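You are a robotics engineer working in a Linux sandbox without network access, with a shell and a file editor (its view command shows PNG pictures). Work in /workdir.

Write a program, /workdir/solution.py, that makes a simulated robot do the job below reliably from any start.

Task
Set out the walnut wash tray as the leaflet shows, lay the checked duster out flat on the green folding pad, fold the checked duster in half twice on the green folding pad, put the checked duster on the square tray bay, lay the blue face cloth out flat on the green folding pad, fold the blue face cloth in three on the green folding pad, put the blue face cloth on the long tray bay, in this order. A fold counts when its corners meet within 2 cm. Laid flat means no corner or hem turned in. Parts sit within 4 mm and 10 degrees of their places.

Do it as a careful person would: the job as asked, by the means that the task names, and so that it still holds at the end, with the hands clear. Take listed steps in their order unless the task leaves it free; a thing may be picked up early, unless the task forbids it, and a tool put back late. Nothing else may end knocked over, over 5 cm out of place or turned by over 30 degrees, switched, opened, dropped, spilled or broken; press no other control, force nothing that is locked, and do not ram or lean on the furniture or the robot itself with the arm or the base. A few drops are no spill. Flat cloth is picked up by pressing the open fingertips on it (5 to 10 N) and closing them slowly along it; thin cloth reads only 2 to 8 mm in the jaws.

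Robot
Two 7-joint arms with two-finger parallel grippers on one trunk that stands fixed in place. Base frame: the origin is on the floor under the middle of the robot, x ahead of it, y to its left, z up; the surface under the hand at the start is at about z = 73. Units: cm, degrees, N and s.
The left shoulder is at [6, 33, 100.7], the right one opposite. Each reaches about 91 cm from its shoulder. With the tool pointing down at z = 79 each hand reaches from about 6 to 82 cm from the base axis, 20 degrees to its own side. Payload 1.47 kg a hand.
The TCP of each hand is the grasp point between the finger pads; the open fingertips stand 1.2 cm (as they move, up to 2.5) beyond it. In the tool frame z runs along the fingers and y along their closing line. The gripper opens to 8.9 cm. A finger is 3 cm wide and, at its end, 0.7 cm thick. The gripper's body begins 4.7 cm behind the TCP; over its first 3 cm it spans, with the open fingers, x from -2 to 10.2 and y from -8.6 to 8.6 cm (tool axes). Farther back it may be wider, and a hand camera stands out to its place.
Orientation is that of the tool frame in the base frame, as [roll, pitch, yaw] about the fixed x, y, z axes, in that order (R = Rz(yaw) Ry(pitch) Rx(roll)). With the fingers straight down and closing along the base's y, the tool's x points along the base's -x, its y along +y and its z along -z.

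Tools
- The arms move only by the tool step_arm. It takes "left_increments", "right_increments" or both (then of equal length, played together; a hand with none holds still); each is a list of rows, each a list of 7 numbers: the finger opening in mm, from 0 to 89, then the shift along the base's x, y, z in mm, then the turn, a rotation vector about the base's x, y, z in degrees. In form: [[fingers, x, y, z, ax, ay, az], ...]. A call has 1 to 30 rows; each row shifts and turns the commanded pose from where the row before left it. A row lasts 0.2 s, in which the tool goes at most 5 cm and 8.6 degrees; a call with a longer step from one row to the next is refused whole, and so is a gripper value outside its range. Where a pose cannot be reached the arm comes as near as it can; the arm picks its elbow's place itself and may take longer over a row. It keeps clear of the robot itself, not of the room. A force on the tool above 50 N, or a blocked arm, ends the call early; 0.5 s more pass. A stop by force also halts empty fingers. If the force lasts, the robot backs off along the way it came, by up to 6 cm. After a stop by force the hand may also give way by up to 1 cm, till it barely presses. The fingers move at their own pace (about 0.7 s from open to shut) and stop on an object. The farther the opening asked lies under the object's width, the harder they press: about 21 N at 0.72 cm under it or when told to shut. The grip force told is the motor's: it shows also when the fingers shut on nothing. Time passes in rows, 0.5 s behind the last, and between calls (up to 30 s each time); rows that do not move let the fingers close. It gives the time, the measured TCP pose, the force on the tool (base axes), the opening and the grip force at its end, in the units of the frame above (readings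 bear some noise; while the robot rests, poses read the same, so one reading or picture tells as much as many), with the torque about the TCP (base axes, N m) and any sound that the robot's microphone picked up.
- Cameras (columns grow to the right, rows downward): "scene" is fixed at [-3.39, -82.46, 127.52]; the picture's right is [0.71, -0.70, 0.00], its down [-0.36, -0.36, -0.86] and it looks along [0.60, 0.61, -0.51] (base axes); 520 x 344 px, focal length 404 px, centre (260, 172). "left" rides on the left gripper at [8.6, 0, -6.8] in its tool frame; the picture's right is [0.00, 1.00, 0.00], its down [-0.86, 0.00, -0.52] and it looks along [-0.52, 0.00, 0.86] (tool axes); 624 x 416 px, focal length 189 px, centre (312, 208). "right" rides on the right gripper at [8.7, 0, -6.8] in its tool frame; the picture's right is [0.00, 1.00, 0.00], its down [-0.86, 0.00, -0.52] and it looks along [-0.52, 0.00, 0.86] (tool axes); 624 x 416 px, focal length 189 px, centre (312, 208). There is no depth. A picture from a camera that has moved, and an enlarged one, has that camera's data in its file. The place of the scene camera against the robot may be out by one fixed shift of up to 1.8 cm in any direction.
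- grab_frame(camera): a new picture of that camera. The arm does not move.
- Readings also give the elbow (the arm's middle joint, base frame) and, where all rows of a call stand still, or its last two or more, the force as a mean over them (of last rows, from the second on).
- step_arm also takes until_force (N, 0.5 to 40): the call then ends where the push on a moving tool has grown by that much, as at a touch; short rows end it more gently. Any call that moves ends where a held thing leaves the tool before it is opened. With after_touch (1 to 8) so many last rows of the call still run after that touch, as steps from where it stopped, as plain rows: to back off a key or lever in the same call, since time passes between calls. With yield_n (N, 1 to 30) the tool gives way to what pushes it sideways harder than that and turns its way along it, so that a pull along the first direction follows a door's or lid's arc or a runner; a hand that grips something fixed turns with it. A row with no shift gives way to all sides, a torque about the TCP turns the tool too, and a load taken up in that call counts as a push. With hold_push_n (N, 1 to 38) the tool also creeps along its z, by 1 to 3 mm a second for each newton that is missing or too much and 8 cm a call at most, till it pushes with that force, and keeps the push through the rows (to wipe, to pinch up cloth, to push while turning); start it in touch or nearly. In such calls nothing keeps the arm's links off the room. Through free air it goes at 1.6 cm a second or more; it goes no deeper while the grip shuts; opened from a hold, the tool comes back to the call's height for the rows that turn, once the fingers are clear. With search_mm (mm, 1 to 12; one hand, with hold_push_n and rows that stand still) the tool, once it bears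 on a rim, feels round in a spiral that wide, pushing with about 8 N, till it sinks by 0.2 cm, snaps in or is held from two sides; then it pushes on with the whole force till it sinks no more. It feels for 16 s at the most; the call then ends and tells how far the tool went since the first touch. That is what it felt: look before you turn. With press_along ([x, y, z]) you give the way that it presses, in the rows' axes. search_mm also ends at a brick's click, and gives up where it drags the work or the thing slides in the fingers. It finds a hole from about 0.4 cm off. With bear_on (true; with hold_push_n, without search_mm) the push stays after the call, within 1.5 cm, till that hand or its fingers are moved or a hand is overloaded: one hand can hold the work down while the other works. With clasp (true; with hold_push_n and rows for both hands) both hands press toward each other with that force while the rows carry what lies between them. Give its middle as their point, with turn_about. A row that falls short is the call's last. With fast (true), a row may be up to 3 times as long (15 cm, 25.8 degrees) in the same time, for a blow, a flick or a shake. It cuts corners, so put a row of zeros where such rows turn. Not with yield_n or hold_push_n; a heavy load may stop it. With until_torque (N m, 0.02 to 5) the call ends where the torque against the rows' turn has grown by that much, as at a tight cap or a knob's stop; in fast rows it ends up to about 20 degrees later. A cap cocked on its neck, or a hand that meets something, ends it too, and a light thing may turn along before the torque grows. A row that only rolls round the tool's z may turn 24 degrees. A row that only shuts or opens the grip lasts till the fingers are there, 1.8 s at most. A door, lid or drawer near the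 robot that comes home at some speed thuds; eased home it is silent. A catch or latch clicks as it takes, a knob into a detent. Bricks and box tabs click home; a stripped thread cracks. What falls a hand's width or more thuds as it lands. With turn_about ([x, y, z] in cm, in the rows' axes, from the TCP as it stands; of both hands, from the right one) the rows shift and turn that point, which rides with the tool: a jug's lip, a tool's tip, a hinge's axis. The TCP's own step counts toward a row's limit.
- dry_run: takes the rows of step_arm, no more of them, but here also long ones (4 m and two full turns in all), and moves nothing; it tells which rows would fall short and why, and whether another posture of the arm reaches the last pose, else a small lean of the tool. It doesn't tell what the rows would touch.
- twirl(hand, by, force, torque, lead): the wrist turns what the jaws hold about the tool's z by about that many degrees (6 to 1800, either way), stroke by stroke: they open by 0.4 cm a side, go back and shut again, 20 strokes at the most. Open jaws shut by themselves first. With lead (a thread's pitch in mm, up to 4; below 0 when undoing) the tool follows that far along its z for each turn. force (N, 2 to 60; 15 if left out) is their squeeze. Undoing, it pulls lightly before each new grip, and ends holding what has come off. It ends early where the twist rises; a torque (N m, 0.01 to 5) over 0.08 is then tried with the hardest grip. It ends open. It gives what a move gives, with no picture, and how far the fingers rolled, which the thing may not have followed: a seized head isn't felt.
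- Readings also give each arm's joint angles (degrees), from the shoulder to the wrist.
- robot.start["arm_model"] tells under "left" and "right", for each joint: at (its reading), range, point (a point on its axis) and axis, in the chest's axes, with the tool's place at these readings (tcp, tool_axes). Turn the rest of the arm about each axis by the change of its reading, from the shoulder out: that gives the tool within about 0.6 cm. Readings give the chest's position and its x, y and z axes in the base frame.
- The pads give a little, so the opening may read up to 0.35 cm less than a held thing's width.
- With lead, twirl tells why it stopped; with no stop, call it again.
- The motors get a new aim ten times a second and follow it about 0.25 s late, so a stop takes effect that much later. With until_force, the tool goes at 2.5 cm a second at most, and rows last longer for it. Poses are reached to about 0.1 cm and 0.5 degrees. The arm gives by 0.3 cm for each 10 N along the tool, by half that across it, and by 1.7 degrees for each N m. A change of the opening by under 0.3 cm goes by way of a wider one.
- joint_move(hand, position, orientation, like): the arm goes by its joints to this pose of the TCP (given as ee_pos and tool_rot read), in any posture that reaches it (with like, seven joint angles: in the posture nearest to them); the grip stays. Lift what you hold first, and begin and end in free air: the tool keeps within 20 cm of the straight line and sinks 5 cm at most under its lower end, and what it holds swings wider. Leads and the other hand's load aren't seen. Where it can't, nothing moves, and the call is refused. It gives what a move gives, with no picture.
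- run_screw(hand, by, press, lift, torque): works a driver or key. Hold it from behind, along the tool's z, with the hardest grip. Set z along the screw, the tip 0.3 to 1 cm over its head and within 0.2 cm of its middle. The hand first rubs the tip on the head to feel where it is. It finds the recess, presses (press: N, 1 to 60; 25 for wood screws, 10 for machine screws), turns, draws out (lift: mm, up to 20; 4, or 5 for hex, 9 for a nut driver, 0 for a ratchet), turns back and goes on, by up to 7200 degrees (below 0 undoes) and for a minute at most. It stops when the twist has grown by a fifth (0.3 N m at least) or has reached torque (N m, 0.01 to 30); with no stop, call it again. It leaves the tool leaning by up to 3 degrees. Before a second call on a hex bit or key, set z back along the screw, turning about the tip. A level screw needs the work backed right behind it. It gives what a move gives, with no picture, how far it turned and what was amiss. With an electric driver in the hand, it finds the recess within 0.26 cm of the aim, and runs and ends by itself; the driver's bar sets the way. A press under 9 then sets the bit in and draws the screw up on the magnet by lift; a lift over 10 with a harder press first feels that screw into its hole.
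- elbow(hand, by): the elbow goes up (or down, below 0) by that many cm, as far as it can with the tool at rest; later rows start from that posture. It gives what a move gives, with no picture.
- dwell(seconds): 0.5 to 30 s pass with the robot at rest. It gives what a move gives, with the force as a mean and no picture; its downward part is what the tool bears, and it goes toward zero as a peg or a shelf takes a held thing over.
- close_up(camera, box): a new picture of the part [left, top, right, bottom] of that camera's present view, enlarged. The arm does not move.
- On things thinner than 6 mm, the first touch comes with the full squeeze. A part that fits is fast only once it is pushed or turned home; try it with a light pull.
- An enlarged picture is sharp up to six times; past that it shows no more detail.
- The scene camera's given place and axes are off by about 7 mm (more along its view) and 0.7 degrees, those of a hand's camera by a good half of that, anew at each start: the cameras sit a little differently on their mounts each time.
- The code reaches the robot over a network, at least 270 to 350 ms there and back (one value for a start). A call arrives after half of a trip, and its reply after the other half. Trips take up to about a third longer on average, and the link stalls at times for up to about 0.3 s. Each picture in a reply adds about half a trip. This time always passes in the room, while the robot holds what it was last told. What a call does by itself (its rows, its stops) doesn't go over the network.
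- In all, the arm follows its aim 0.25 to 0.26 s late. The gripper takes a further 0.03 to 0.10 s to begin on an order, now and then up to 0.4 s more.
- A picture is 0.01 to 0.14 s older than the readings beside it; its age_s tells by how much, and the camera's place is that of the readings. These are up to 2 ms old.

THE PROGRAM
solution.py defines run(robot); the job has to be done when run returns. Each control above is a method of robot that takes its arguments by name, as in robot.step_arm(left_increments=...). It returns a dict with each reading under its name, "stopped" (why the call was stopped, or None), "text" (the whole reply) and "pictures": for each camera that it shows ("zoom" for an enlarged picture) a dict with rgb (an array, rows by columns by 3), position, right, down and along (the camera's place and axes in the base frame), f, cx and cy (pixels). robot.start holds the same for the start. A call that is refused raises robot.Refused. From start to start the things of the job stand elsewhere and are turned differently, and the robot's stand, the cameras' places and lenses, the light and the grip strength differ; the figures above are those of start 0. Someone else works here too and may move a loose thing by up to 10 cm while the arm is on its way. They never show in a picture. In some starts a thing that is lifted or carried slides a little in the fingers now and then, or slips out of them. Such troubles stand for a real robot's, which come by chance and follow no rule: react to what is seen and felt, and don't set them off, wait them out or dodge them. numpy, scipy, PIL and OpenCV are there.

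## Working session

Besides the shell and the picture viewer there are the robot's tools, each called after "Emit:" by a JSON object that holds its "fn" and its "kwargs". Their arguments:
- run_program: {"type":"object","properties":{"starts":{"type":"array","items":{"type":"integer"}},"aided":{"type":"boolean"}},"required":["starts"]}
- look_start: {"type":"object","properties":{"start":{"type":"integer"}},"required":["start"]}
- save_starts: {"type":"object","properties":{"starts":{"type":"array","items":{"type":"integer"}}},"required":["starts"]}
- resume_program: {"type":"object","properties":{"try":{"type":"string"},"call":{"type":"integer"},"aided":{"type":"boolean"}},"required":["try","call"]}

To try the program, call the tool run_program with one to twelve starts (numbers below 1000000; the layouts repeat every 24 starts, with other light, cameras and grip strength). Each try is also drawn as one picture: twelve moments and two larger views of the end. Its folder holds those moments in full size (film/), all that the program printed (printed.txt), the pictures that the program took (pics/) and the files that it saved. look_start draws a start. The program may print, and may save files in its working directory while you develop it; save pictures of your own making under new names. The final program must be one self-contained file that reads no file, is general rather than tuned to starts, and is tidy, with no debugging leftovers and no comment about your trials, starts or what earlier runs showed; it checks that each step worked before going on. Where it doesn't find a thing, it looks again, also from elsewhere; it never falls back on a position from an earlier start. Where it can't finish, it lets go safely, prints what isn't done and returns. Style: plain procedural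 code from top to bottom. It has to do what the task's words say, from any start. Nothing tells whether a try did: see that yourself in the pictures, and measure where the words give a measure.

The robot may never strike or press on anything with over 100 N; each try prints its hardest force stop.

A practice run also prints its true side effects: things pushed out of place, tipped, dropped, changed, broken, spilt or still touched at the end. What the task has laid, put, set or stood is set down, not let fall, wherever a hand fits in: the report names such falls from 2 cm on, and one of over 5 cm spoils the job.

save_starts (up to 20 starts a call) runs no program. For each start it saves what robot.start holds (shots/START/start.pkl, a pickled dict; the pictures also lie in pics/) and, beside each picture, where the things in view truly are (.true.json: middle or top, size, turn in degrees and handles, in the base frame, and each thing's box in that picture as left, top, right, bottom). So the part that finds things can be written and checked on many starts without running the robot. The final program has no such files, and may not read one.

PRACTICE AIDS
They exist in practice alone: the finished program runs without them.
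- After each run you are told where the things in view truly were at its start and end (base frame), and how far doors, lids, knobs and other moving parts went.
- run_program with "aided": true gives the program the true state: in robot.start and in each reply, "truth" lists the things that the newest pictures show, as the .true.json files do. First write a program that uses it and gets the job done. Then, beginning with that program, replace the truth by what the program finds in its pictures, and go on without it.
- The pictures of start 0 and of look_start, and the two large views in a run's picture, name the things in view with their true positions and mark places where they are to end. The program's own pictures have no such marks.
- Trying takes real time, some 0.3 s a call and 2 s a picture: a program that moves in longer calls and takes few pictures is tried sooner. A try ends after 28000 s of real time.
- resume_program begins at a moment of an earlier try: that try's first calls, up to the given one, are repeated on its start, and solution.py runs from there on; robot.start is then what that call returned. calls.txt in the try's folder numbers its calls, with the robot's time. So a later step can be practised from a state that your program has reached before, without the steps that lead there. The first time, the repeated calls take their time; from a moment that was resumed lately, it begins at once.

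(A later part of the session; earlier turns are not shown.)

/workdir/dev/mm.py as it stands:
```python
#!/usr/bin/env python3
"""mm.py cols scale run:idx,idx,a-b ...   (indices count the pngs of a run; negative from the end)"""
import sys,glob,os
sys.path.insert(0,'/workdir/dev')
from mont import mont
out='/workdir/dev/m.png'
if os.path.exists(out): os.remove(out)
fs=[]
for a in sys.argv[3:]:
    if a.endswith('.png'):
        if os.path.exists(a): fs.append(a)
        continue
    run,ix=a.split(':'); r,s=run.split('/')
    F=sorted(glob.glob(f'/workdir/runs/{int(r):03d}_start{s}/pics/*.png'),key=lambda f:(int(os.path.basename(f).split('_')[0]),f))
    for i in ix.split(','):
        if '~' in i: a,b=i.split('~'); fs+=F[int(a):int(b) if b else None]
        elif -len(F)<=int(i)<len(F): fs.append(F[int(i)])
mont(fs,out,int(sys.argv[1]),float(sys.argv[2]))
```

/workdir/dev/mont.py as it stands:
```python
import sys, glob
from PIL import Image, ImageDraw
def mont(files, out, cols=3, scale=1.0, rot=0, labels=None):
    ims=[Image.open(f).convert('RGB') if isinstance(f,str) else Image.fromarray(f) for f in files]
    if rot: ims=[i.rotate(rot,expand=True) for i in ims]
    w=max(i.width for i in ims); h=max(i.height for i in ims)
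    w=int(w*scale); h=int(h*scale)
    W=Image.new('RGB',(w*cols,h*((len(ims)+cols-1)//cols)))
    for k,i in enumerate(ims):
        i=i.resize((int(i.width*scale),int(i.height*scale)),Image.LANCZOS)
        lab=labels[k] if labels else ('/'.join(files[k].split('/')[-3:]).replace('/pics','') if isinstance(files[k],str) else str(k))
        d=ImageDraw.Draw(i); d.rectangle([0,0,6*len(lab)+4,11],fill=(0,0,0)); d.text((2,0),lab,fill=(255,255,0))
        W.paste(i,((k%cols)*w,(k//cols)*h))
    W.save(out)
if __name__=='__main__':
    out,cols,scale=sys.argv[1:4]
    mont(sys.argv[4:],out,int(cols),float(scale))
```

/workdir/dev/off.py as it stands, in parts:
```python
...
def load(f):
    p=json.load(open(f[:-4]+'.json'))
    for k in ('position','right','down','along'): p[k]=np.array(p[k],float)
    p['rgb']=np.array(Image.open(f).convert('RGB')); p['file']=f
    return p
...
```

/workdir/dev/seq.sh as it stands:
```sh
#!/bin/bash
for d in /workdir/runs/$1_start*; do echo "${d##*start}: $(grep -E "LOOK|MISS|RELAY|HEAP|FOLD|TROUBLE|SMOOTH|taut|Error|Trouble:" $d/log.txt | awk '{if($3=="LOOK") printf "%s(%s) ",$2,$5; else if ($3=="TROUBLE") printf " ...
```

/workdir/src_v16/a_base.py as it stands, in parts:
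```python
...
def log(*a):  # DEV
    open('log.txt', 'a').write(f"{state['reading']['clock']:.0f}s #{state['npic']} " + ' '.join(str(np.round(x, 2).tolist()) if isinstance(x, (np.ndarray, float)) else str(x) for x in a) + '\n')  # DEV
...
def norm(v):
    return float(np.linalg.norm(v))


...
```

```bash
cd /workdir; bash dev/seq.sh 017; for s in 0 4 10 6 12 16; do echo "== $s"; grep -vE "mount|tray|\[took\]|tip |apex|hem |\[ready" runs/017_start$s/log.txt | cut -c1-210 | sed -E 's/ K \[.*//; s/rt=[0-9]+ //' | tail -n +4; done
```

```text
0: #13(189) H t #22(653) R #24(722) R M M #26(728) #28(459) T<hem was not caught> #30(464) F M !!<run_path>.Trouble: the fold was not caught
1: #13(132) H t #28(616) R #30(611) #33(619) #35(592) #37(606) F #40(224) #44(319) 
10: #13(164) #14(161) H t #23(673) R #25(711) #27(427) T<hem was not caught> #29(429) F !!<run_path>.Trouble: stopped in row 9 (left hand): the force on the tool passed its limit at 50 N (the readings are from after the stop); the commanded pose is now the measured one
11: #13(118) H t T<right hand did not> #25(182) H t #34(523) R #36(607) #38(612) #41(611) F #44(222) #48(230) 
12: #13(145) #14(161) H t #23(682) R #25(761) #27(666) #30(555) F #33(378) #36(295) #40(316) 
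15: #13(134) H t #28(496) R M #30(535) R #32(548) R #34(605) T<hem was not caught> #36(604) F M #39(240) M #43(233) 
16: #13(323) H M M t #22(717) R M #24(666) R #26(684) R #28(708) #31(750) F M #34(388) !!<run_path>.Trouble: the left hand did not get there
3: #13(140) H t #22(542) R #24(584) R #26(601) #28(416) T<hem was not caught> #30(422) F M M M !!<run_path>.Trouble: the cloth was not caught
4: #13(152) H t #22(674) R #24(748) R #26(748) T<hem was not caught> #28(756) F #31(394) #34(222) #35(223) #39(240) 
5: #13(176) #14(174) H t #23(521) R #25(582) R #27(568) R #29(557) R #31(583) #33(366) T<hem was not caught> #35(371) F M M M !!<run_path>.Trouble: the cloth was not caught
6: #13(181) #14(182) H t #23(656) R #25(698) R #27(719) R #29(713) #32(598) F #35(346) #38(278) #39(276) #43(291) 
7: #13(137) H t #28(229) H T<lowest point of the> #35(158) H t #44(278) H t #59(553) 
== 0
73s #13 [pinched] L[45.81, 24.55, 75.84] w0.85 R[39.85, -44.15, 104.1] w8.88
131s #20 [pinched] L[38.47, 4.59, 76.59] w0.16 R[55.69, -10.9, 75.96] w0.39
139s #20 [taut] L[41.95, 1.78, 109.79] w0.16 R[42.16, -24.06, 109.56] w0.2
156s #22 LOOK area 653 sides [24.3, 26.9, 23.3, 27.4] gaps [0.1, 0.4, 0.2, 0.4] mid [-0.9, 0.1]
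156s #22 TRUE [[-13.7, -12.8, 0.2], [11.9, -13.3, 0.3], [14.1, 10.9, 0.3], [-11.6, 14.1, 0.2]] top 3.1
156s #22 RELAY
164s #22 [pinched] L[41.5, 0.74, 75.93] w0.16 R[39.94, -22.66, 75.93] w0.2
184s #24 LOOK area 722 sides [27.8, 26.8, 25.7, 27.4] gaps [0.5, 0.4, 0.4, 2.1] mid [-0.4, 0.9]
184s #24 TRUE [[-15.1, 13.3, 0.1], [-11.4, -13.9, 1.5], [13.2, -12.7, 0.9], [8.9, 14.0, 1.0]] top 2.5
184s #24 RELAY
193s #24 [pinched] L[38.52, 0.39, 75.9] w0.04 R[42.24, -23.1, 75.94] w0.44
193s #24 MISS ['left']
199s #24 [pinched] L[38.83, 0.66, 75.87] w0.0 R[42.26, -23.11, 75.93] w0.44
199s #24 MISS ['left']
205s #24 [pinched] L[38.87, 0.39, 75.9] w0.24 R[42.27, -23.12, 75.93] w0.44
228s #26 LOOK area 728 sides [27.9, 26.6, 26.5, 27.2] gaps [1.3, 0.4, 0.5, 0.4] mid [-0.7, -1.5]
228s #26 TRUE [[-14.5, 10.0, 0.1], [-12.8, -16.6, 0.2], [13.8, -12.8, 0.1], [12.4, 12.5, 0.1]] top 1.4
228s #26 Xiron
251s #28 LOOK area 459 sides [25.3, 31.2, 20.9, 15.4] gaps [3.4, 1.5, 3.6, 1.7] mid [0.1, -4.5]
251s #28 TRUE [[-7.7, 4.1, 0.2], [-12.9, -15.8, 0.1], [13.2, -13.9, 0.1], [3.4, 3.9, 0.1]] top 4.3
251s #28 Xlay_by_flange
263s #28 [flange] L[57.3, -9.9, 76.24] w0.0 R[65.6, -23.73, 76.0] w0.0
276s #30 LOOK area 464 sides [25.9, 31.7, 19.6, 16.5] gaps [3.6, 1.7, 3.3, 1.7] mid [0.4, -4.6]
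276s #30 TRUE [[-7.7, 4.1, 0.2], [-12.9, -15.8, 0.1], [14.0, -13.4, 0.1], [3.4, 3.9, 0.1]] top 4.4
276s #30 FOLD
295s #30 [pinched] L[50.37, -7.4, 75.88] w0.01 R[51.64, -24.78, 75.95] w0.42
295s #30 MISS ['left']
304s #30 [pinched] L[50.52, -7.31, 75.91] w0.22 R[51.62, -24.8, 75.95] w0.06
306s #31 le "solution.py", line 1580, in fold_once
    fold_in_half(cloth, drawn_in(fold_line(line, AHEAD, 0.5), 1.8), 90, end, -AHEAD)
    ~~~~~~~~~~~~^^^^^^^^^^^^^^^^^^^^^^^^^^^^^^^^^^^^^^^^^^^^^^^^^^^^^^^^^^^^^^^^^^^^
  File "solution.py", line 1569, in fold_in_half
    span = lift_by_line(spots, hang + 2, prefer)[1]
           ~~~~~~~~~~~~^^^^^^^^^^^^^^^^^^^^^^^^^
  File "solution.py", line 1550, in lift_by_line
    raise Trouble('the fold was not caught')
<run_path>.Trouble: the fold was not caught

306s #31 [end] L[49.8, -6.93, 89.13] w0.22 R[51.76, -24.94, 89.97] w0.06
== 4
69s #13 [pinched] L[35.34, 24.92, 75.48] w0.31 R[39.91, -34.41, 103.91] w8.86
128s #20 [pinched] L[33.64, 13.2, 76.91] w0.14 R[46.65, -3.83, 75.91] w0.22
135s #20 [taut] L[41.91, 11.07, 110.09] w0.14 R[42.01, -14.02, 109.56] w0.22
152s #22 LOOK area 674 sides [25.4, 27.9, 24.3, 26.6] gaps [0.4, 0.3, 0.5, 2.8] mid [-0.1, 0.2]
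152s #22 TRUE [[-13.7, -11.5, 0.2], [12.0, -13.9, 0.2], [14.0, 12.4, 1.1], [-10.3, 11.9, 0.9]] top 2.9
152s #22 RELAY
162s #22 [pinched] L[34.05, -10.5, 75.9] w0.24 R[56.59, -12.97, 75.97] w0.19
187s #24 LOOK area 748 sides [27.1, 27.1, 27.9, 27.7] gaps [0.2, 1.9, 0.1, 0.5] mid [-0.3, -1.2]
187s #24 TRUE [[-12.6, 12.0, 1.4], [-14.3, -14.7, 0.7], [11.4, -13.1, 0.3], [14.2, 12.3, 0.4]] top 1.4
187s #24 RELAY
195s #24 [pinched] L[35.84, 9.24, 75.92] w0.24 R[34.37, -14.78, 75.92] w0.19
216s #26 LOOK area 748 sides [27.5, 26.8, 28.2, 27.5] gaps [1.4, 0.1, 1.0, 0.2] mid [-0.1, 1.1]
216s #26 TRUE [[-14.0, -10.0, 1.4], [12.9, -12.8, 0.5], [14.2, 12.8, 0.1], [-13.0, 15.6, 0.2]] top 1.7
216s #26 Xlay_by_flange
228s #26 [flange] L[59.6, 9.84, 76.13] w0.0 R[58.04, -12.22, 76.3] w0.53
240s #28 LOOK area 756 sides [27.8, 27.2, 27.9, 27.4] gaps [1.3, 0.2, 0.7, 0.3] mid [-0.1, 1.1]
240s #28 TRUE [[-14.0, -10.0, 1.4], [12.8, -13.7, 0.2], [14.3, 13.0, 0.1], [-13.0, 15.6, 0.2]] top 1.7
240s #28 FOLD
255s #28 [pinched] L[46.32, 11.42, 75.96] w0.3 R[44.96, -12.08, 75.94] w0.3
273s #31 LOOK area 394 sides [27.4, 14.1, 28.6, 14.0] gaps [0.1, 0.1, 0.2, 0.3] mid [1.7, 1.4]
273s #31 TRUE [[-5.4, 15.0, 0.1], [-5.1, -11.7, 1.1], [8.2, -12.4, 2.0], [8.4, 15.6, 0.1]] top 2.1
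292s #31 [pinched] L[40.07, 31.44, 103.95] w8.86 R[42.51, 0.27, 76.0] w0.84
306s #31 [pinched] L[52.82, -0.36, 76.03] w0.47 R[41.15, -0.04, 76.44] w0.8
334s #34 LOOK area 222 sides [14.5, 13.7, 17.1, 16.4] gaps [0.8, 0.7, 0.5, 3.5] mid [-7.5, 10.0]
334s #34 TRUE [[-15.3, 15.6, 2.1], [-11.3, 2.6, 2.4], [0.3, 2.3, 1.0], [-5.4, 18.2, 2.8]] top 3.4
336s #35 LOOK area 223 sides [14.8, 14.3, 17.8, 14.9] gaps [1.2, 0.7, 1.6, 2.5] mid [-7.4, 9.4]
336s #35 TRUE [[-15.3, 15.6, 2.1], [-11.3, 2.6, 2.4], [0.3, 2.3, 1.0], [-5.4, 18.2, 2.8]] top 3.4
348s #35 [pinched] L[39.92, 31.54, 103.93] w8.87 R[40.5, 3.26, 75.98] w0.6
363s #39 LOOK area 240 sides [12.5, 14.5, 20.0, 20.6] gaps [0.1, 0.0, 1.3, 5.9] mid [-7.8, -26.5]
363s #39 TRUE [[-13.0, -34.2, 1.5], [-0.4, -35.2, 1.7], [0.2, -22.6, 1.5], [-15.4, -20.8, 1.9]] top 4.4
363s #39 [end] L[39.9, 31.54, 103.95] w8.87 R[31.64, -30.98, 93.32] w8.85
== 10
64s #14 TRUE [[-22.1, 23.8, 0.2], [-8.2, 18.6, 0.7], [-3.7, 32.1, -0.2], [-7.0, 36.0, 2.8]] top 7.5
64s #14 HEAP
77s #14 [pinched] L[38.12, 41.49, 75.71] w0.73 R[39.99, -24.48, 103.99] w8.85
139s #21 [pinched] L[33.53, 23.16, 76.74] w0.14 R[45.53, 11.99, 75.94] w0.25
147s #21 [taut] L[42.05, 19.68, 109.78] w0.14 R[41.77, -2.45, 109.68] w0.25
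164s #23 LOOK area 673 sides [24.8, 26.0, 25.9, 26.9] gaps [0.4, 0.1, 1.1, 0.9] mid [1.5, 0.4]
164s #23 TRUE [[-12.4, -10.8, 1.9], [13.0, -13.0, 0.3], [14.7, 13.3, 0.1], [-10.8, 13.7, 0.1]] top 2.5
164s #23 RELAY
172s #23 [pinched] L[37.46, 20.44, 76.0] w0.26 R[35.34, -1.49, 75.98] w0.68
194s #25 LOOK area 711 sides [26.3, 25.7, 26.8, 27.9] gaps [0.2, 0.2, 0.6, 0.7] mid [-1.5, 2.3]
194s #25 TRUE [[-15.1, -10.3, 1.2], [12.3, -11.5, 0.4], [12.3, 13.7, 0.5], [-12.9, 17.5, 0.1]] top 1.8
194s #25 Xiron
209s #27 LOOK area 427 sides [10.7, 22.0, 33.1, 25.0] gaps [3.0, 0.8, 1.4, 2.8] mid [-0.2, 5.5]
209s #27 TRUE [[-5.7, -2.2, 0.5], [-0.7, -6.9, 1.3], [15.9, 14.1, 0.1], [-13.1, 16.5, 0.1]] top 4.4
209s #27 Xlay_by_flange
221s #27 [flange] L[61.02, 21.73, 76.29] w0.02 R[50.02, 7.18, 76.21] w0.0
234s #29 LOOK area 429 sides [25.3, 26.6, 25.3, 26.6] gaps [5.7, 0.2, 2.0, 13.4] mid [-0.7, 11.0]
234s #29 TRUE [[-13.2, 11.3, 0.3], [-0.7, -6.9, 1.3], [16.2, 13.3, 0.1], [-13.1, 16.5, 0.1]] top 4.5
234s #29 FOLD
245s #29 p=0) for h in hands}, 'rows': 9, 'ease': True},
    ~~~~^^^^^^^^^^^^^^^^^^^^^^^^^^^^^^^^^^^^^^^^^^^^^^^^^^^^^^^^^^^^^^^^^^^^^^^^^^^^^^^^^^^^^^^^^^^^^^^^^^^^^^^^^^^^^^^^^^^^
         {'rows': 1}, hold_push_n=push)
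         ^^^^^^^^^^^^^^^^^^^^^^^^^^^^^^
  File "solution.py", line 230, in move
    raise Trouble(stopped)
<run_path>.Trouble: stopped in row 9 (left hand): the force on the tool passed its limit at 50 N (the readings are from after the stop); the commanded pose is now the measured one

245s #29 [end] L[52.69, 27.91, 75.53] w1.75 R[36.77, 11.53, 76.02] w0.75
== 6
65s #14 TRUE [[-20.7, 22.3, 0.9], [-7.0, 23.2, 0.7], [-7.2, 39.0, -0.1], [-10.8, 42.2, 0.8]] top 6.5
65s #14 HEAP
74s #14 [pinched] L[29.89, 31.46, 76.11] w0.66 R[35.37, -39.62, 104.07] w8.89
140s #21 [pinched] L[32.87, 10.37, 76.85] w0.17 R[48.31, -4.81, 75.94] w0.62
147s #21 [taut] L[37.22, 4.92, 109.73] w0.17 R[37.4, -18.03, 109.95] w0.2
164s #23 LOOK area 656 sides [28.5, 25.4, 21.6, 27.9] gaps [0.9, 1.2, 0.7, 0.8] mid [1.1, 0.1]
164s #23 TRUE [[-13.5, -11.2, 0.1], [12.2, -14.3, 0.6], [14.4, 10.2, 0.8], [-7.2, 15.8, 0.1]] top 3.2
164s #23 RELAY
172s #23 [pinched] L[35.84, 7.09, 75.91] w0.15 R[30.34, -16.75, 75.89] w0.17
193s #25 LOOK area 698 sides [25.2, 25.3, 28.1, 28.1] gaps [0.8, 0.5, 3.5, 0.4] mid [1.4, 0.9]
193s #25 TRUE [[-12.0, 14.6, 0.1], [-10.8, -12.4, 1.1], [13.4, -12.9, 0.1], [10.7, 13.6, 0.2]] top 3.3
193s #25 RELAY
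201s #25 [pinched] L[31.57, 6.38, 75.94] w0.22 R[32.04, -17.55, 75.93] w0.16
222s #27 LOOK area 719 sides [25.3, 27.3, 27.7, 27.6] gaps [0.2, 0.4, 0.6, 2.3] mid [0.7, 0.7]
222s #27 TRUE [[-13.1, -12.6, 0.3], [13.4, -12.9, 0.1], [15.4, 13.4, 0.4], [-10.6, 13.1, 0.1]] top 2.2
222s #27 RELAY
232s #27 [pinched] L[29.31, -16.21, 75.95] w0.25 R[51.96, -16.14, 75.93] w0.54
255s #29 LOOK area 713 sides [28.2, 27.4, 26.1, 25.2] gaps [0.5, 0.6, 0.6, 0.3] mid [0.4, -0.8]
255s #29 TRUE [[-12.4, 11.7, 1.9], [-11.8, -15.3, 0.1], [15.0, -12.2, 1.0], [14.5, 12.3, 0.3]] top 1.9
255s #29 Xlay_by_flange
268s #29 [flange] L[52.09, 3.86, 76.16] w0.19 R[54.44, -17.13, 76.47] w0.31
286s #32 LOOK area 598 sides [27.6, 23.4, 24.5, 22.1] gaps [0.5, 0.5, 0.3, 0.1] mid [2.9, -0.1]
286s #32 TRUE [[-11.6, -9.5, 0.1], [15.6, -12.2, 1.6], [16.2, 12.6, 0.1], [-7.5, 12.6, 1.6]] top 2.9
286s #32 FOLD
301s #32 [pinched] L[44.43, 2.68, 75.98] w0.35 R[42.61, -16.1, 75.96] w0.25
323s #35 LOOK area 346 sides [21.0, 14.4, 27.7, 15.7] gaps [0.4, 0.0, 0.5, 2.2] mid [7.5, 2.3]
323s #35 TRUE [[1.1, 12.1, 1.3], [0.7, -9.9, 1.2], [14.2, -9.9, 0.8], [13.6, 16.0, 0.1]] top 3.8
334s #35 [pinched] L[43.46, -5.76, 75.96] w0.21 R[35.33, -39.49, 104.04] w8.87
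349s #35 [pinched] L[42.3, -6.08, 76.55] w0.21 R[53.63, -2.56, 75.96] w0.4
374s #38 LOOK area 278 sides [17.9, 15.3, 19.8, 17.2] gaps [3.0, 1.1, 0.9, 3.8] mid [-8.6, 10.4]
374s #38 TRUE [[-14.9, 3.7, 0.6], [-0.8, 2.0, 1.6], [1.5, 14.8, 1.2], [-17.4, 15.5, 0.9]] top 4.5
376s #39 LOOK area 276 sides [16.9, 15.8, 20.4, 16.8] gaps [2.3, 1.0, 1.1, 3.8] mid [-8.4, 9.9]
376s #39 TRUE [[-14.9, 3.7, 0.6], [-0.8, 2.0, 1.6], [1.5, 14.8, 1.2], [-17.4, 15.5, 0.9]] top 4.5
387s #39 [pinched] L[35.26, 26.23, 104.16] w8.87 R[32.39, -1.57, 76.09] w0.27
403s #43 LOOK area 291 sides [17.3, 17.4, 20.2, 16.4] gaps [0.7, 1.7, 2.9, 1.4] mid [-6.6, -26.4]
403s #43 TRUE [[-16.1, -20.1, 3.2], [-9.9, -34.7, 2.6], [1.7, -35.5, 1.6], [-2.8, -15.6, 0.1]] top 4.7
403s #43 [end] L[35.31, 26.29, 104.14] w8.87 R[26.46, -36.4, 93.04] w8.92
== 12
64s #14 TRUE [[-16.8, 37.5, 1.0], [-22.5, 20.2, -0.2], [-9.6, 22.4, 0.4], [-11.3, 37.8, 0.4]] top 4.6
64s #14 HEAP
72s #14 [pinched] L[37.38, 33.0, 76.01] w1.16 R[39.97, -34.54, 103.93] w8.9
130s #21 [pinched] L[38.57, 14.05, 76.66] w0.14 R[54.09, -2.43, 75.98] w0.55
136s #21 [taut] L[41.89, 10.36, 109.82] w0.14 R[41.89, -13.43, 109.84] w0.23
153s #23 LOOK area 682 sides [28.8, 24.4, 23.7, 28.2] gaps [0.7, 0.4, 0.6, 1.1] mid [-0.1, -0.2]
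153s #23 TRUE [[-14.7, -12.1, 0.1], [12.9, -14.1, 0.5], [14.4, 10.4, 0.4], [-9.8, 14.9, 0.9]] top 3.0
153s #23 RELAY
160s #23 [pinched] L[43.44, 11.48, 75.94] w0.29 R[39.55, -12.59, 75.91] w0.24
181s #25 LOOK area 761 sides [27.7, 27.3, 27.8, 27.6] gaps [0.3, 0.1, 1.0, 0.1] mid [0.2, 0.5]
181s #25 TRUE [[-13.9, -12.9, 0.1], [12.9, -13.4, 1.6], [13.4, 13.6, 0.1], [-13.3, 14.7, 0.4]] top 1.6
181s #25 Xiron
204s #27 LOOK area 666 sides [27.7, 21.1, 27.5, 28.4] gaps [0.5, 0.3, 1.0, 1.3] mid [0.2, -0.9]
204s #27 TRUE [[-13.9, -12.8, 0.1], [13.1, -13.4, 1.3], [14.7, 5.7, 0.1], [-11.3, 14.8, 0.2]] top 2.7
204s #27 Xlay_by_flange
221s #27 [flange] L[64.08, 3.69, 76.13] w0.19 R[63.52, -12.83, 76.23] w0.22
240s #30 LOOK area 555 sides [28.5, 20.5, 23.4, 22.8] gaps [0.9, 0.0, 0.1, 0.3] mid [-0.4, 0.4]
240s #30 TRUE [[-11.1, 13.8, 0.1], [-13.2, -9.9, 0.1], [14.2, -10.3, 0.9], [11.6, 8.7, 0.6]] top 3.3
240s #30 FOLD
254s #30 [pinched] L[49.76, 7.45, 76.09] w0.57 R[51.15, -10.05, 75.96] w0.24
271s #33 LOOK area 378 sides [13.9, 21.6, 20.0, 31.9] gaps [0.0, 0.7, 0.4, 6.0] mid [-3.0, 2.7]
271s #33 TRUE [[-10.7, -9.5, 0.2], [2.6, -11.7, 0.5], [4.6, 11.1, 0.1], [-7.9, 16.7, 0.6]] top 2.7
289s #33 [pinched] L[40.12, 31.41, 103.77] w8.85 R[42.36, 3.99, 76.01] w0.45
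299s #33 [pinched] L[53.5, -2.01, 76.01] w0.28 R[41.7, 4.27, 76.4] w0.37
332s #36 LOOK area 295 sides [21.3, 12.9, 23.6, 15.3] gaps [3.5, 1.4, 1.3, 0.6] mid [-7.1, 8.9]
332s #36 TRUE [[-15.5, 3.4, 1.4], [1.6, 2.1, 0.6], [5.7, 11.4, 0.1], [-14.4, 17.5, 2.6]] top 4.0
344s #36 [pinched] L[39.86, 31.47, 103.94] w8.88 R[41.56, 3.86, 76.01] w0.21
359s #40 LOOK area 316 sides [18.9, 13.0, 22.9, 19.2] gaps [2.3, 1.2, 0.0, 0.2] mid [-5.7, -27.4]
359s #40 TRUE [[-12.0, -34.6, 2.1], [4.9, -33.3, 1.9], [7.5, -23.3, 1.6], [-17.2, -17.3, 3.7]] top 4.4
359s #40 [end] L[39.96, 31.53, 103.91] w8.88 R[36.66, -31.19, 93.33] w8.87
== 16
72s #13 [pinched] L[30.06, 32.12, 75.61] w0.0 R[35.6, -24.44, 104.22] w8.88
72s #13 MISS ['left']
86s #13 [pinched] L[30.13, 32.43, 75.69] w0.17 R[35.59, -24.45, 104.22] w8.88
142s #20 [pinched] L[33.04, 24.55, 76.59] w0.18 R[49.44, 9.99, 75.98] w0.01
142s #20 MISS ['right']
152s #20 [pinched] L[33.04, 24.55, 76.59] w0.18 R[49.39, 9.83, 75.99] w0.24
159s #20 [taut] L[37.75, 21.6, 109.74] w0.18 R[37.44, -4.66, 109.72] w0.24
176s #22 LOOK area 717 sides [28.2, 25.9, 25.1, 28.2] gaps [0.8, 0.4, 0.7, 0.7] mid [0.3, -1.2]
176s #22 TRUE [[-13.3, 12.3, 0.1], [-11.9, -15.3, 0.4], [14.3, -13.7, 0.1], [13.8, 10.6, 0.4]] top 3.1
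176s #22 RELAY
184s #22 [pinched] L[30.39, 19.07, 75.95] w0.28 R[31.61, -5.19, 75.91] w0.0
184s #22 MISS ['right']
190s #22 [pinched] L[30.39, 19.03, 75.99] w0.28 R[31.68, -4.96, 76.01] w0.24
211s #24 LOOK area 666 sides [27.5, 24.4, 25.4, 25.5] gaps [0.6, 1.0, 0.4, 0.3] mid [1.3, -2.0]
211s #24 TRUE [[-9.6, 12.4, 0.5], [-12.7, -14.5, 0.2], [13.2, -13.9, 0.4], [13.3, 13.2, 0.9]] top 3.3
211s #24 RELAY
219s #24 [pinched] L[34.01, 18.74, 75.93] w0.23 R[30.99, -4.49, 75.95] w0.39
239s #26 LOOK area 684 sides [26.4, 22.7, 28.2, 27.5] gaps [1.1, 0.5, 0.2, 0.6] mid [1.4, 1.5]
239s #26 TRUE [[-11.2, -11.9, 0.1], [12.1, -13.0, 0.2], [14.8, 13.1, 1.7], [-11.7, 15.0, 0.2]] top 2.5
239s #26 RELAY
247s #26 [pinched] L[31.98, 21.99, 75.95] w0.25 R[32.76, -1.97, 75.95] w0.31
268s #28 LOOK area 708 sides [27.6, 27.3, 26.1, 25.9] gaps [0.9, 0.7, 0.8, 0.2] mid [1.1, -0.9]
268s #28 TRUE [[-10.9, 12.7, 0.2], [-11.7, -15.1, 0.3], [13.8, -13.1, 0.8], [13.9, 13.0, 0.6]] top 1.9
268s #28 Xlay_by_flange
276s #28 [flange] L[54.08, 18.71, 76.04] w0.2 R[54.68, -2.71, 76.06] w0.17
293s #31 LOOK area 750 sides [26.7, 27.1, 28.1, 27.7] gaps [0.4, 0.3, 0.4, 0.3] mid [1.4, 0.2]
293s #31 TRUE [[-11.9, 14.0, 0.1], [-11.9, -13.8, 0.2], [14.8, -12.5, 1.4], [15.6, 13.9, 0.1]] top 1.4
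293s #31 FOLD
308s #31 [pinched] L[42.65, 20.77, 75.95] w0.35 R[41.8, -3.14, 75.88] w0.01
308s #31 MISS ['right']
321s #31 [pinched] L[42.63, 20.76, 75.96] w0.22 R[41.98, -3.11, 75.95] w0.43
334s #33 early chest axes: [[1.0, 0.0, 0.0], [0.0, 1.0, 0.0], [0.0, 0.0, 1.0]]
335s #33 early chest axes: [[1.0, 0.0, 0.0001], [0.0, 1.0, 0.0], [-0.0001, 0.0, 1.0]]
336s #33 early chest axes: [[1.0, 0.0, 0.0], [0.0, 1.0, 0.0001], [0.0, -0.0001, 1.0]]
337s #33 early chest axes: [[1.0, 0.0, 0.0], [0.0, 1.0, 0.0], [0.0, 0.0, 1.0]]
338s #33 early chest axes: [[1.0, 0.0, 0.0001], [0.0, 1.0, 0.0], [-0.0001, 0.0, 1.0]]
339s #33 early chest axes: [[1.0, 0.0, 0.0001], [0.0, 1.0, 0.0], [-0.0001, 0.0, 1.0]]
340s #33 early chest axes: [[1.0, 0.0, 0.0], [0.0, 1.0, 0.0], [0.0, 0.0, 1.0]]
342s #33 early chest axes: [[1.0, 0.0, 0.0], [0.0, 1.0, 0.0], [0.0, 0.0, 1.0]]
343s #33 early chest axes: [[1.0, 0.0, 0.0], [0.0, 1.0, 0.0], [0.0, 0.0, 1.0]]
344s #33 early chest axes: [[1.0, 0.0, 0.0001], [0.0, 1.0, 0.0], [-0.0001, 0.0, 1.0]]
345s #33 early chest axes: [[1.0, 0.0, 0.0], [0.0, 1.0, 0.0], [0.0, 0.0, 1.0]]
348s #34 LOOK area 388 sides [13.2, 29.0, 14.2, 28.2] gaps [0.1, 1.5, 0.8, 0.1] mid [6.6, -1.9]
348s #34 TRUE [[-0.3, 12.2, 0.3], [-0.8, -15.1, 0.9], [10.9, -16.7, 0.1], [13.3, 12.4, 0.1]] top 1.9
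370s #34 [pinched] L[35.49, 41.43, 104.23] w8.85 R[43.68, 6.87, 75.97] w0.28
384s #34 [pinched] L[52.1, 6.53, 76.04] w0.28 R[42.1, 6.82, 76.34] w0.23
385s #34 early chest axes: [[1.0, 0.0, 0.0], [0.0, 1.0, 0.0], [0.0, 0.0, 1.0]]
386s #34 early chest axes: [[1.0, 0.0, -0.0001], [0.0, 1.0, 0.0], [0.0001, 0.0, 1.0]]
388s #34 early chest axes: [[1.0, 0.0, 0.0], [0.0, 1.0, 0.0], [0.0, 0.0, 1.0]]
389s #34 early chest axes: [[1.0, 0.0, 0.0], [0.0, 1.0, -0.0001], [0.0, 0.0001, 1.0]]
390s #34 early chest axes: [[1.0, 0.0, 0.0], [0.0, 1.0, 0.0], [0.0, 0.0, 1.0]]
391s #34 early chest axes: [[1.0, 0.0, 0.0], [0.0, 1.0, 0.0001], [0.0, -0.0001, 1.0]]
392s #34 early chest axes: [[1.0, 0.0, 0.0], [0.0, 1.0, 0.0], [0.0, 0.0, 1.0]]
393s #34 early chest axes: [[1.0, 0.0, 0.0], [0.0, 1.0, 0.0], [0.0, 0.0, 1.0]]
393s #34 short left [53.05, 6.37, 90.15, 177.44, -18.33, 0.82, 0.0] [51.96, 6.66, 80.03] [177.07, -12.22, -0.07] [18.1, 83.9, 69.9, 25.5, 119.1, -96.1, -140.7]
393s #34 ^^^^^^^^^^^^^^^^^^^^^^^^^^^^^^^^^
  File "solution.py", line 1569, in fold_in_half
    span = lift_by_line(spots, hang + 2, prefer)[1]
           ~~~~~~~~~~~~^^^^^^^^^^^^^^^^^^^^^^^^^
  File "solution.py", line 1547, in lift_by_line
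    move({**abreast(middle, hang, span, angle), 'step': 2})
    ~~~~^^^^^^^^^^^^^^^^^^^^^^^^^^^^^^^^^^^^^^^^^^^^^^^^^^^
  File "solution.py", line 238, in move
    raise Trouble('the %s hand did not get there' % h)
<run_path>.Trouble: the left hand did not get there

393s #34 [end] L[51.96, 6.66, 80.03] w0.28 R[42.87, 6.81, 87.89] w0.23
```

```bash
cd /workdir && for s in 3 7 11 1 5 15; do echo "== $s"; grep -vE "mount|tray|\[took\]|tip |apex|hem |\[ready|early|^ |pinched|^$" runs/017_start$s/log.txt | cut -c1-170 | sed -E 's/ K \[.*//; s/rt=[0-9]+ //' | tail -n +6; done
```

```text
== 3
151s #22 TRUE [[-11.1, -9.5, 0.1], [10.5, -13.6, 1.6], [11.7, 11.6, 1.5], [-8.5, 11.0, 1.0]] top 3.2
151s #22 RELAY
180s #24 LOOK area 584 sides [25.3, 25.0, 25.7, 21.3] gaps [0.1, 1.2, 0.4, 0.2] mid [-0.9, 1.0]
180s #24 TRUE [[-11.3, 12.4, 1.7], [-11.5, -12.5, 0.2], [11.3, -10.5, 0.7], [9.3, 15.1, 0.1]] top 2.2
180s #24 RELAY
210s #26 LOOK area 601 sides [25.6, 23.4, 25.8, 23.7] gaps [0.1, 0.3, 0.8, 1.0] mid [-0.3, -0.3]
210s #26 TRUE [[-11.7, 12.6, 1.6], [-11.3, -13.1, 0.2], [10.2, -12.8, 0.1], [10.0, 12.4, 1.4]] top 1.7
210s #26 Xiron
233s #28 LOOK area 416 sides [8.8, 25.1, 27.7, 26.2] gaps [0.4, 0.2, 4.2, 2.0] mid [-2.8, -6.7]
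233s #28 TRUE [[-15.2, -11.4, 0.7], [-6.0, -18.0, 1.5], [11.5, -11.4, 0.1], [-2.1, 9.5, 0.1]] top 2.8
233s #28 Xlay_by_flange
244s #28 [flange] L[42.79, 2.61, 76.19] w0.0 R[31.83, -16.01, 76.16] w0.02
256s #30 LOOK area 422 sides [9.4, 25.0, 27.7, 25.8] gaps [0.2, 0.1, 4.0, 2.0] mid [-2.8, -6.6]
256s #30 TRUE [[-15.7, -10.7, 0.7], [-6.0, -18.0, 1.5], [11.6, -11.4, 0.1], [-2.2, 9.5, 0.1]] top 2.8
256s #30 FOLD
276s #30 MISS ['left']
282s #30 MISS ['left']
290s #30 MISS ['left']
291s #30 lift_by_line(drawn_in(fold_line(line, ahead, 1 / 3), 1.8), third, crosswise())
<run_path>.Trouble: the cloth was not caught
291s #30 [end] L[59.02, -16.12, 77.22] w0.01 R[41.03, -14.18, 76.12] w0.15
== 7
189s #28 TRUE [[2.9, 7.1, 0.6], [5.9, -13.8, 0.1], [11.9, -12.8, 1.3], [13.2, 11.1, 2.6]] top 3.9
189s #28 HEAP
233s #34 TROUBLE the lowest point of the cloth is not clear
247s #35 LOOK area 158 sides [13.1, 10.8, 18.4, 13.1] gaps [1.2, 0.2, 1.7, 4.5] mid [7.3, 6.5]
247s #35 TRUE [[-0.4, 11.8, 0.1], [8.2, -1.5, 0.9], [12.1, -1.6, 2.5], [7.4, 13.4, 0.7]] top 5.4
247s #35 HEAP
322s #42 [taut] L[41.83, 13.09, 107.63] w0.16 R[42.19, -6.56, 107.96] w0.24
338s #44 LOOK area 278 sides [18.5, 6.2, 19.2, 29.8] gaps [0.6, 0.1, 0.4, 0.1] mid [4.1, -5.5]
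338s #44 TRUE [[-12.1, -7.2, 1.6], [8.4, -13.3, 0.8], [11.3, -10.6, 0.6], [10.8, 10.4, 0.6]] top 2.8
338s #44 HEAP
458s #57 [taut] L[41.83, 15.31, 107.7] w0.16 R[41.82, -8.67, 107.78] w0.33
475s #59 LOOK area 553 sides [26.0, 19.4, 24.3, 25.3] gaps [0.6, 1.2, 0.3, 0.6] mid [0.4, -1.7]
475s #59 TRUE [[-11.1, 10.6, 0.4], [-8.9, -14.6, 0.1], [11.8, -12.3, 0.1], [12.9, 10.5, 0.7]] top 2.7
475s #59 [end] L[37.91, 3.45, 101.96] w8.9 R[39.99, -29.8, 103.77] w8.87
== 11
172s #24 TROUBLE the right hand did not get there
189s #25 LOOK area 182 sides [14.3, 18.9, 7.0, 24.5] gaps [7.4, 0.3, 1.2, 0.3] mid [-1.0, -4.5]
189s #25 TRUE [[-10.5, -4.7, 1.7], [-7.2, -11.5, 1.1], [10.0, -5.9, 0.7], [8.6, 0.0, 0.1]] top 6.0
189s #25 HEAP
267s #32 [taut] L[37.7, 19.58, 107.76] w0.18 R[37.66, -2.59, 107.73] w0.25
284s #34 LOOK area 523 sides [22.6, 22.7, 24.4, 21.9] gaps [0.2, 0.3, 0.0, 1.2] mid [2.7, -1.2]
284s #34 TRUE [[-6.2, 9.6, 1.0], [-9.1, -12.0, 0.9], [13.6, -12.1, 0.1], [14.5, 10.6, 1.4]] top 3.1
284s #34 RELAY
318s #36 LOOK area 607 sides [25.8, 23.6, 24.4, 24.9] gaps [0.8, 0.0, 0.2, 0.3] mid [0.8, 0.3]
318s #36 TRUE [[-11.8, -11.3, 0.1], [13.1, -12.0, 1.2], [13.6, 10.8, 0.5], [-11.1, 13.0, 0.1]] top 1.3
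318s #36 Xiron
333s #38 LOOK area 612 sides [25.9, 23.7, 24.6, 24.8] gaps [0.8, 0.2, 0.2, 0.2] mid [0.9, 0.3]
333s #38 TRUE [[-11.1, 13.0, 0.1], [-11.8, -11.4, 0.1], [13.7, -11.9, 0.8], [13.6, 12.0, 0.5]] top 1.1
333s #38 Xlay_by_flange
355s #38 [flange] L[53.49, 18.02, 76.19] w0.17 R[53.84, -0.9, 76.26] w0.43
373s #41 LOOK area 611 sides [25.1, 24.1, 25.4, 24.6] gaps [0.7, 0.9, 0.6, 0.3] mid [1.3, 0.6]
373s #41 TRUE [[-11.2, 12.8, 0.1], [-11.0, -11.3, 0.1], [12.4, -11.5, 1.0], [14.3, 11.8, 0.2]] top 1.5
373s #41 FOLD
418s #44 LOOK area 222 sides [26.3, 9.5, 26.1, 7.6] gaps [0.5, 0.5, 0.0, 0.1] mid [1.0, -5.6]
418s #44 TRUE [[-11.7, -1.4, 1.0], [-11.3, -8.8, 0.1], [13.6, -10.3, 0.6], [13.9, -1.5, 1.6]] top 2.4
428s #44 short of the bay 0.0 [15.0, -6.0]
457s #48 LOOK area 230 sides [25.7, 9.4, 24.4, 9.6] gaps [1.0, 0.9, 1.0, 0.7] mid [-0.1, -44.6]
457s #48 TRUE [[-12.8, -48.4, 0.9], [11.7, -48.9, 0.4], [12.1, -41.3, 1.6], [-12.3, -40.5, 2.2]] top 3.1
457s #48 [end] L[35.83, 41.39, 103.89] w8.88 R[32.9, -36.54, 97.57] w8.83
== 1
201s #28 TRUE [[-14.2, 10.6, 0.9], [-14.3, -13.4, 0.9], [11.4, -13.4, 0.1], [11.3, 10.5, 0.4]] top 0.9
201s #28 RELAY
229s #30 LOOK area 611 sides [24.4, 25.8, 24.0, 24.8] gaps [0.0, 0.3, 0.4, 0.2] mid [0.0, -0.1]
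229s #30 TRUE [[-12.6, 12.2, 0.1], [-12.8, -12.4, 0.1], [12.4, -11.7, 1.2], [12.2, 11.9, 0.6]] top 1.6
229s #30 Xlay_by_flange
238s #30 [flange] L[62.38, 8.14, 76.1] w0.2 R[62.94, -11.09, 76.42] w0.3
256s #33 LOOK area 619 sides [25.3, 24.0, 25.6, 24.6] gaps [0.2, 0.1, 0.2, 0.2] mid [0.1, 0.0]
256s #33 TRUE [[-12.6, 12.4, 0.1], [-12.7, -12.3, 0.1], [12.8, -11.8, 1.0], [13.1, 12.2, 0.1]] top 1.2
256s #33 Xlay_again
285s #35 LOOK area 592 sides [24.6, 24.0, 24.6, 24.1] gaps [0.0, 0.2, 0.0, 0.3] mid [0.9, 0.1]
285s #35 TRUE [[-10.8, 12.2, 0.1], [-10.6, -12.1, 1.6], [12.8, -12.0, 0.8], [12.8, 12.6, 0.1]] top 1.7
285s #35 Xsmooth
301s #37 LOOK area 606 sides [24.6, 24.8, 24.4, 24.8] gaps [0.2, 0.3, 0.3, 0.2] mid [5.9, 0.1]
301s #37 TRUE [[-6.5, 12.3, 0.1], [-6.3, -12.3, 0.1], [19.2, -11.9, 0.1], [19.3, 12.6, -0.2]] top 0.5
301s #37 FOLD
344s #40 LOOK area 224 sides [8.8, 25.2, 9.0, 24.8] gaps [0.2, 0.2, 0.1, 0.1] mid [5.8, 6.3]
344s #40 TRUE [[-6.4, 10.9, 0.1], [-6.7, 1.8, 0.1], [19.1, 1.9, 0.0], [18.9, 10.9, 0.3]] top 1.6
360s #40 short of the bay 0.6 [15.14, -51.96]
387s #44 LOOK area 319 sides [15.8, 16.0, 28.8, 15.8] gaps [0.4, 0.5, 2.6, 3.4] mid [-0.8, -41.3]
387s #44 TRUE [[-11.2, -47.0, 0.6], [9.5, -47.3, 0.4], [11.7, -34.6, 0.5], [-11.3, -34.1, 0.4]] top 4.4
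387s #44 [end] L[40.0, 31.48, 104.02] w8.83 R[42.99, -46.48, 97.67] w8.84
== 5
140s #21 [taut] L[37.6, 10.86, 107.95] w0.16 R[37.5, -13.72, 107.78] w0.16
157s #23 LOOK area 521 sides [22.5, 24.4, 20.9, 23.6] gaps [0.5, 0.3, 0.1, 0.2] mid [-0.1, -0.9]
157s #23 TRUE [[-11.4, 10.3, 0.1], [-11.9, -11.8, 0.2], [11.5, -11.1, 0.7], [11.5, 10.8, 0.4]] top 2.9
157s #23 RELAY
186s #25 LOOK area 582 sides [23.8, 24.1, 24.6, 24.9] gaps [2.5, 0.8, 1.3, 0.1] mid [1.7, -0.4]
186s #25 TRUE [[-10.1, -8.9, 1.3], [11.3, -12.5, 1.8], [11.4, 11.3, 0.1], [-10.1, 12.4, 0.8]] top 2.9
186s #25 RELAY
215s #27 LOOK area 568 sides [24.3, 24.1, 23.1, 24.6] gaps [1.6, 2.2, 0.2, 0.7] mid [1.9, -1.8]
215s #27 TRUE [[-9.5, -12.0, 0.5], [10.4, -13.8, 1.0], [13.8, 10.2, 0.1], [-8.8, 11.0, 0.1]] top 2.6
215s #27 RELAY
244s #29 LOOK area 557 sides [21.4, 22.9, 25.1, 25.5] gaps [0.7, 0.9, 0.8, 0.9] mid [2.0, -0.1]
244s #29 TRUE [[-7.8, -12.5, 1.4], [10.3, -13.3, 0.9], [13.4, 11.4, 0.1], [-9.3, 12.4, 1.4]] top 2.6
244s #29 RELAY
273s #31 LOOK area 583 sides [25.9, 23.6, 24.1, 23.4] gaps [0.4, 0.5, 1.2, 0.3] mid [2.1, -0.6]
273s #31 TRUE [[-9.9, 11.8, 0.1], [-9.1, -13.6, 0.1], [12.4, -11.9, 1.9], [13.8, 11.7, 0.3]] top 2.2
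273s #31 Xiron
296s #33 LOOK area 366 sides [27.1, 6.9, 24.7, 27.3] gaps [6.2, 0.1, 0.2, 1.0] mid [4.8, -8.3]
296s #33 TRUE [[-8.6, -7.3, 0.6], [7.1, -17.9, 1.0], [17.3, -15.4, 0.0], [6.3, 6.6, 0.1]] top 3.7
296s #33 Xlay_by_flange
309s #33 [flange] L[47.4, 3.78, 76.14] w0.0 R[56.35, -14.26, 76.18] w0.0
320s #35 LOOK area 371 sides [27.0, 7.6, 24.5, 27.1] gaps [6.1, 0.1, 0.4, 0.9] mid [4.9, -8.2]
320s #35 TRUE [[-8.5, -7.3, 0.7], [7.1, -17.9, 1.0], [17.9, -15.1, -0.1], [6.3, 6.6, 0.1]] top 3.5
320s #35 FOLD
341s #35 MISS ['right']
348s #35 MISS ['right']
356s #35 MISS ['right']
357s #35 lift_by_line(drawn_in(fold_line(line, ahead, 1 / 3), 1.8), third, crosswise())
<run_path>.Trouble: the cloth was not caught
357s #35 [end] L[48.19, -10.14, 76.15] w0.31 R[27.17, -10.82, 77.52] w0.01
== 15
196s #28 TRUE [[-11.8, -11.3, 0.9], [10.8, -13.2, 1.7], [10.3, 12.2, 0.6], [-5.6, 11.7, 0.1]] top 3.4
196s #28 RELAY
206s #28 MISS ['right']
238s #30 LOOK area 535 sides [24.3, 22.0, 23.4, 22.5] gaps [0.2, 0.1, 0.2, 0.1] mid [-0.8, -1.1]
238s #30 TRUE [[-14.4, -11.1, 0.6], [10.5, -12.8, 0.7], [11.8, 10.8, 1.2], [-10.5, 11.2, 0.1]] top 2.6
238s #30 RELAY
270s #32 LOOK area 548 sides [23.1, 24.3, 22.3, 23.9] gaps [0.4, 0.5, 0.8, 0.8] mid [0.1, -1.0]
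270s #32 TRUE [[-12.0, -12.5, 0.1], [11.6, -11.7, 0.6], [13.0, 11.5, 1.0], [-9.5, 11.1, 0.3]] top 2.1
270s #32 RELAY
300s #34 LOOK area 605 sides [24.9, 24.2, 24.1, 25.6] gaps [0.8, 0.5, 0.5, 0.1] mid [0.6, 1.0]
300s #34 TRUE [[-11.2, -10.6, 1.5], [11.6, -11.7, 1.7], [12.7, 12.3, 0.1], [-11.0, 14.1, 0.6]] top 1.7
300s #34 Xlay_by_flange
308s #34 [flange] L[62.98, 18.78, 76.12] w0.04 R[62.67, -0.78, 76.08] w0.22
320s #36 LOOK area 604 sides [24.7, 24.4, 23.8, 25.6] gaps [0.7, 0.1, 0.2, 0.2] mid [0.8, 0.9]
320s #36 TRUE [[-11.1, 14.0, 0.3], [-10.5, -10.9, 1.5], [12.8, -11.7, 1.4], [12.8, 12.5, 0.1]] top 1.5
320s #36 FOLD
340s #36 MISS ['left']
368s #39 LOOK area 240 sides [24.5, 9.7, 25.3, 9.6] gaps [0.1, 0.2, 0.0, 0.2] mid [0.8, -5.6]
368s #39 TRUE [[-11.3, -0.6, 0.2], [-11.4, -10.1, 0.4], [13.0, -10.7, 0.1], [13.3, -1.2, 0.1]] top 1.7
379s #39 MISS ['right']
386s #39 short of the bay 0.0 [15.0, -14.0]
414s #43 LOOK area 233 sides [23.2, 9.6, 23.1, 10.7] gaps [0.6, 0.6, 0.4, 0.6] mid [-0.7, -44.9]
414s #43 TRUE [[-12.3, -40.3, 0.6], [-12.7, -49.8, 0.4], [11.2, -49.4, 0.4], [11.4, -41.1, 0.4]] top 2.3
414s #43 [end] L[39.98, 41.47, 103.91] w8.84 R[42.82, -36.39, 97.48] w8.84
```

```bash
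cd /workdir && python3 dev/mm.py 4 0.62 17/4:27~39
```

```text
(no output)
```

View /workdir/dev/m.png

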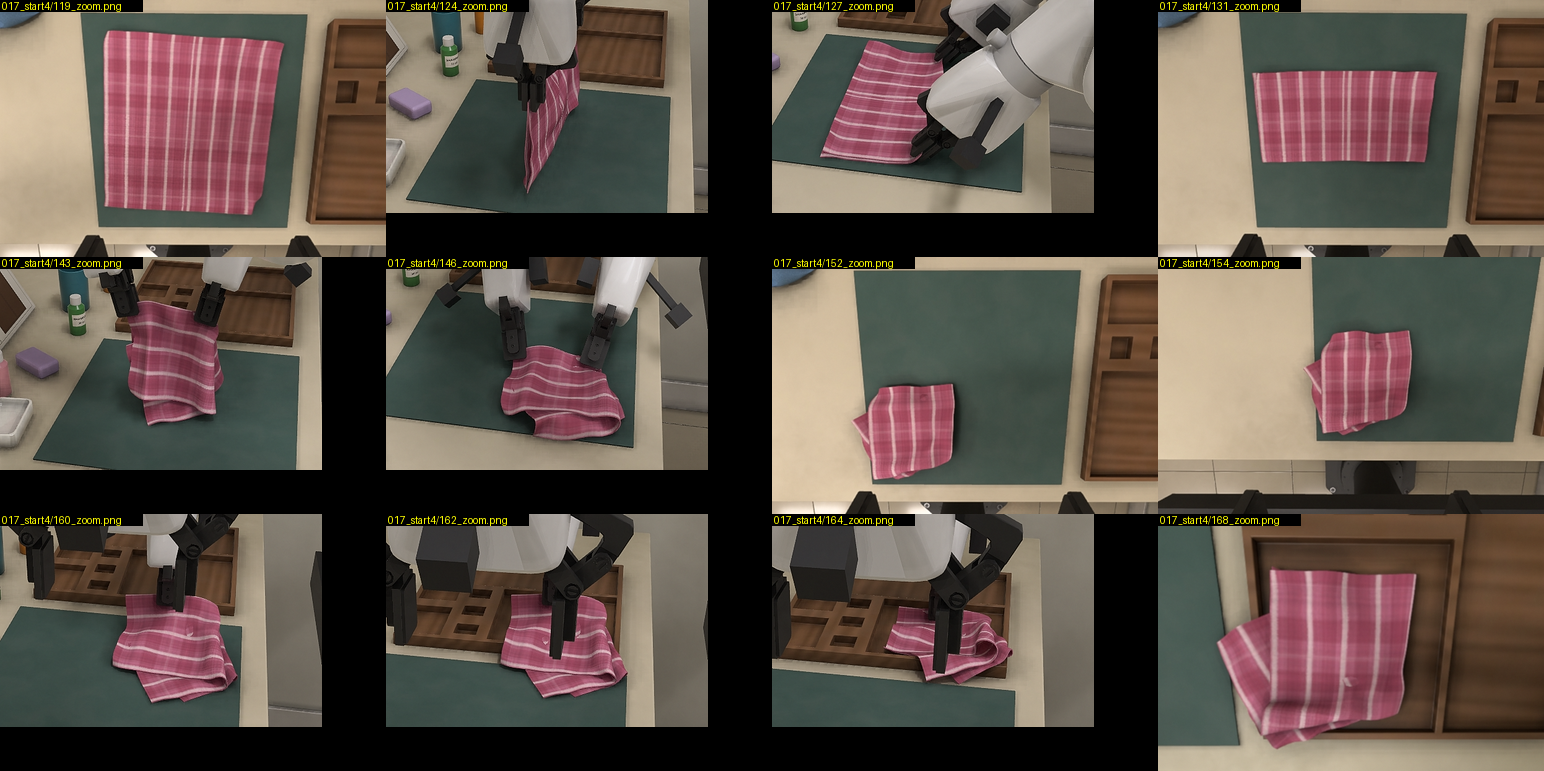

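```bash
cd /workdir && python3 - <<'E'
import pickle,numpy as np,glob
R=pickle.load(open('runs/017_start1/log.pkl','rb'))
t=[x for r in R for x in (r.get('truth') or []) if 'blue' in x['name']]
print(t[0]); print(t[-1])
for d in sorted(glob.glob('runs/01[4567]_start*')):
    try: R=pickle.load(open(d+'/log.pkl','rb'))
    except Exception: continue
    for nm in ('blue','duster'):
        best=None
        for r in R:
            for x in (r.get('truth') or []):
                if nm in x['name'] and 'corners' in x and x['top_z']<76:
                    c=np.array(x['corners']); s=np.linalg.norm(np.roll(c,-1,0)-c,axis=1)
                    if best is None or s.sum()>best[0].sum(): best=s,x['top_z']
        if best and best[0].sum()>90: print(d[5:],nm,best[0].round(1),round(best[1]-73.3,1))
E
python3 dev/mm.py 4 0.62 17/5:22,24,26,28,30 17/15:27,29,31,33 17/1:27,29,32,34,36 17/3:23,25
```

```text
{'name': 'blue face cloth', 'centre': [62.8, 29.7, 75.2], 'corners': [[56.8, 28.2, 74.6], [63.6, 22.7, 75.2], [69.0, 36.3, 74.9], [61.4, 39.0, 73.1]], 'top_z': 78.7}
{'name': 'blue face cloth', 'centre': [49.8, -42.6, 74.6], 'corners': [[39.4, -48.5, 73.9], [60.1, -48.8, 73.7], [62.3, -36.1, 73.8], [39.3, -35.6, 73.7]], 'top_z': 77.7}
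015_start0 duster [27.5 27.8 27.3 27.9] 0.8
015_start1 blue [22.2 22.7 23.4 22.2] 2.3
015_start10 duster [27.2 27.8 27.4 27.8] 1.2
015_start3 blue [24.2 25.5 24.6 25.4] 1.0
015_start4 duster [27.4 27.6 27.6 27.4] 0.7
015_start5 blue [24.3 25.6 23.9 25.5] 1.0
015_start6 duster [26.6 27.2 27.2 27.2] 1.2
015_start7 blue [24.8 23.5 25.5 24.4] 1.0
016_start0 duster [27.5 27.9 27.2 27.8] 0.8
016_start1 blue [25.3 23.  24.3 23.3] 1.7
016_start10 duster [27.8 27.5 25.8 27.5] 0.7
016_start11 blue [24.7 25.6 22.8 24.4] 1.9
016_start12 duster [27.4 27.2 26.8 26.3] 1.7
016_start16 duster [26.  25.  26.5 27.3] 1.7
016_start3 blue [24.5 25.2 24.1 24.2] 1.9
016_start4 duster [25.8 26.2 27.1 25.6] 2.0
016_start5 blue [25.5 22.8 25.3 23.1] 1.7
016_start6 duster [27.3 26.  27.  24.9] 1.9
016_start7 blue [25.4 24.5 23.1 23.1] 1.6
016_start9 blue [25.3 23.2 24.8 23.3] 1.6
017_start0 duster [26.7 26.9 25.3 27. ] 1.4
017_start1 blue [24.6 25.5 24.5 25.8] 0.5
017_start10 duster [27.4 25.2 25.5 27.9] 1.8
017_start11 blue [24.4 25.5 23.9 24.7] 1.1
017_start12 duster [26.8 27.  26.8 27.6] 1.6
017_start15 blue [24.9 23.3 24.2 23.9] 1.5
017_start16 duster [27.8 26.8 26.4 27.5] 1.4
017_start3 blue [24.9 22.9 25.7 20.8] 2.2
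017_start4 duster [27.1 26.7 27.4 25.6] 1.7
017_start5 blue [25.4 21.6 23.7 23.7] 2.2
017_start6 duster [27.1 27.  24.5 27. ] 1.9
```

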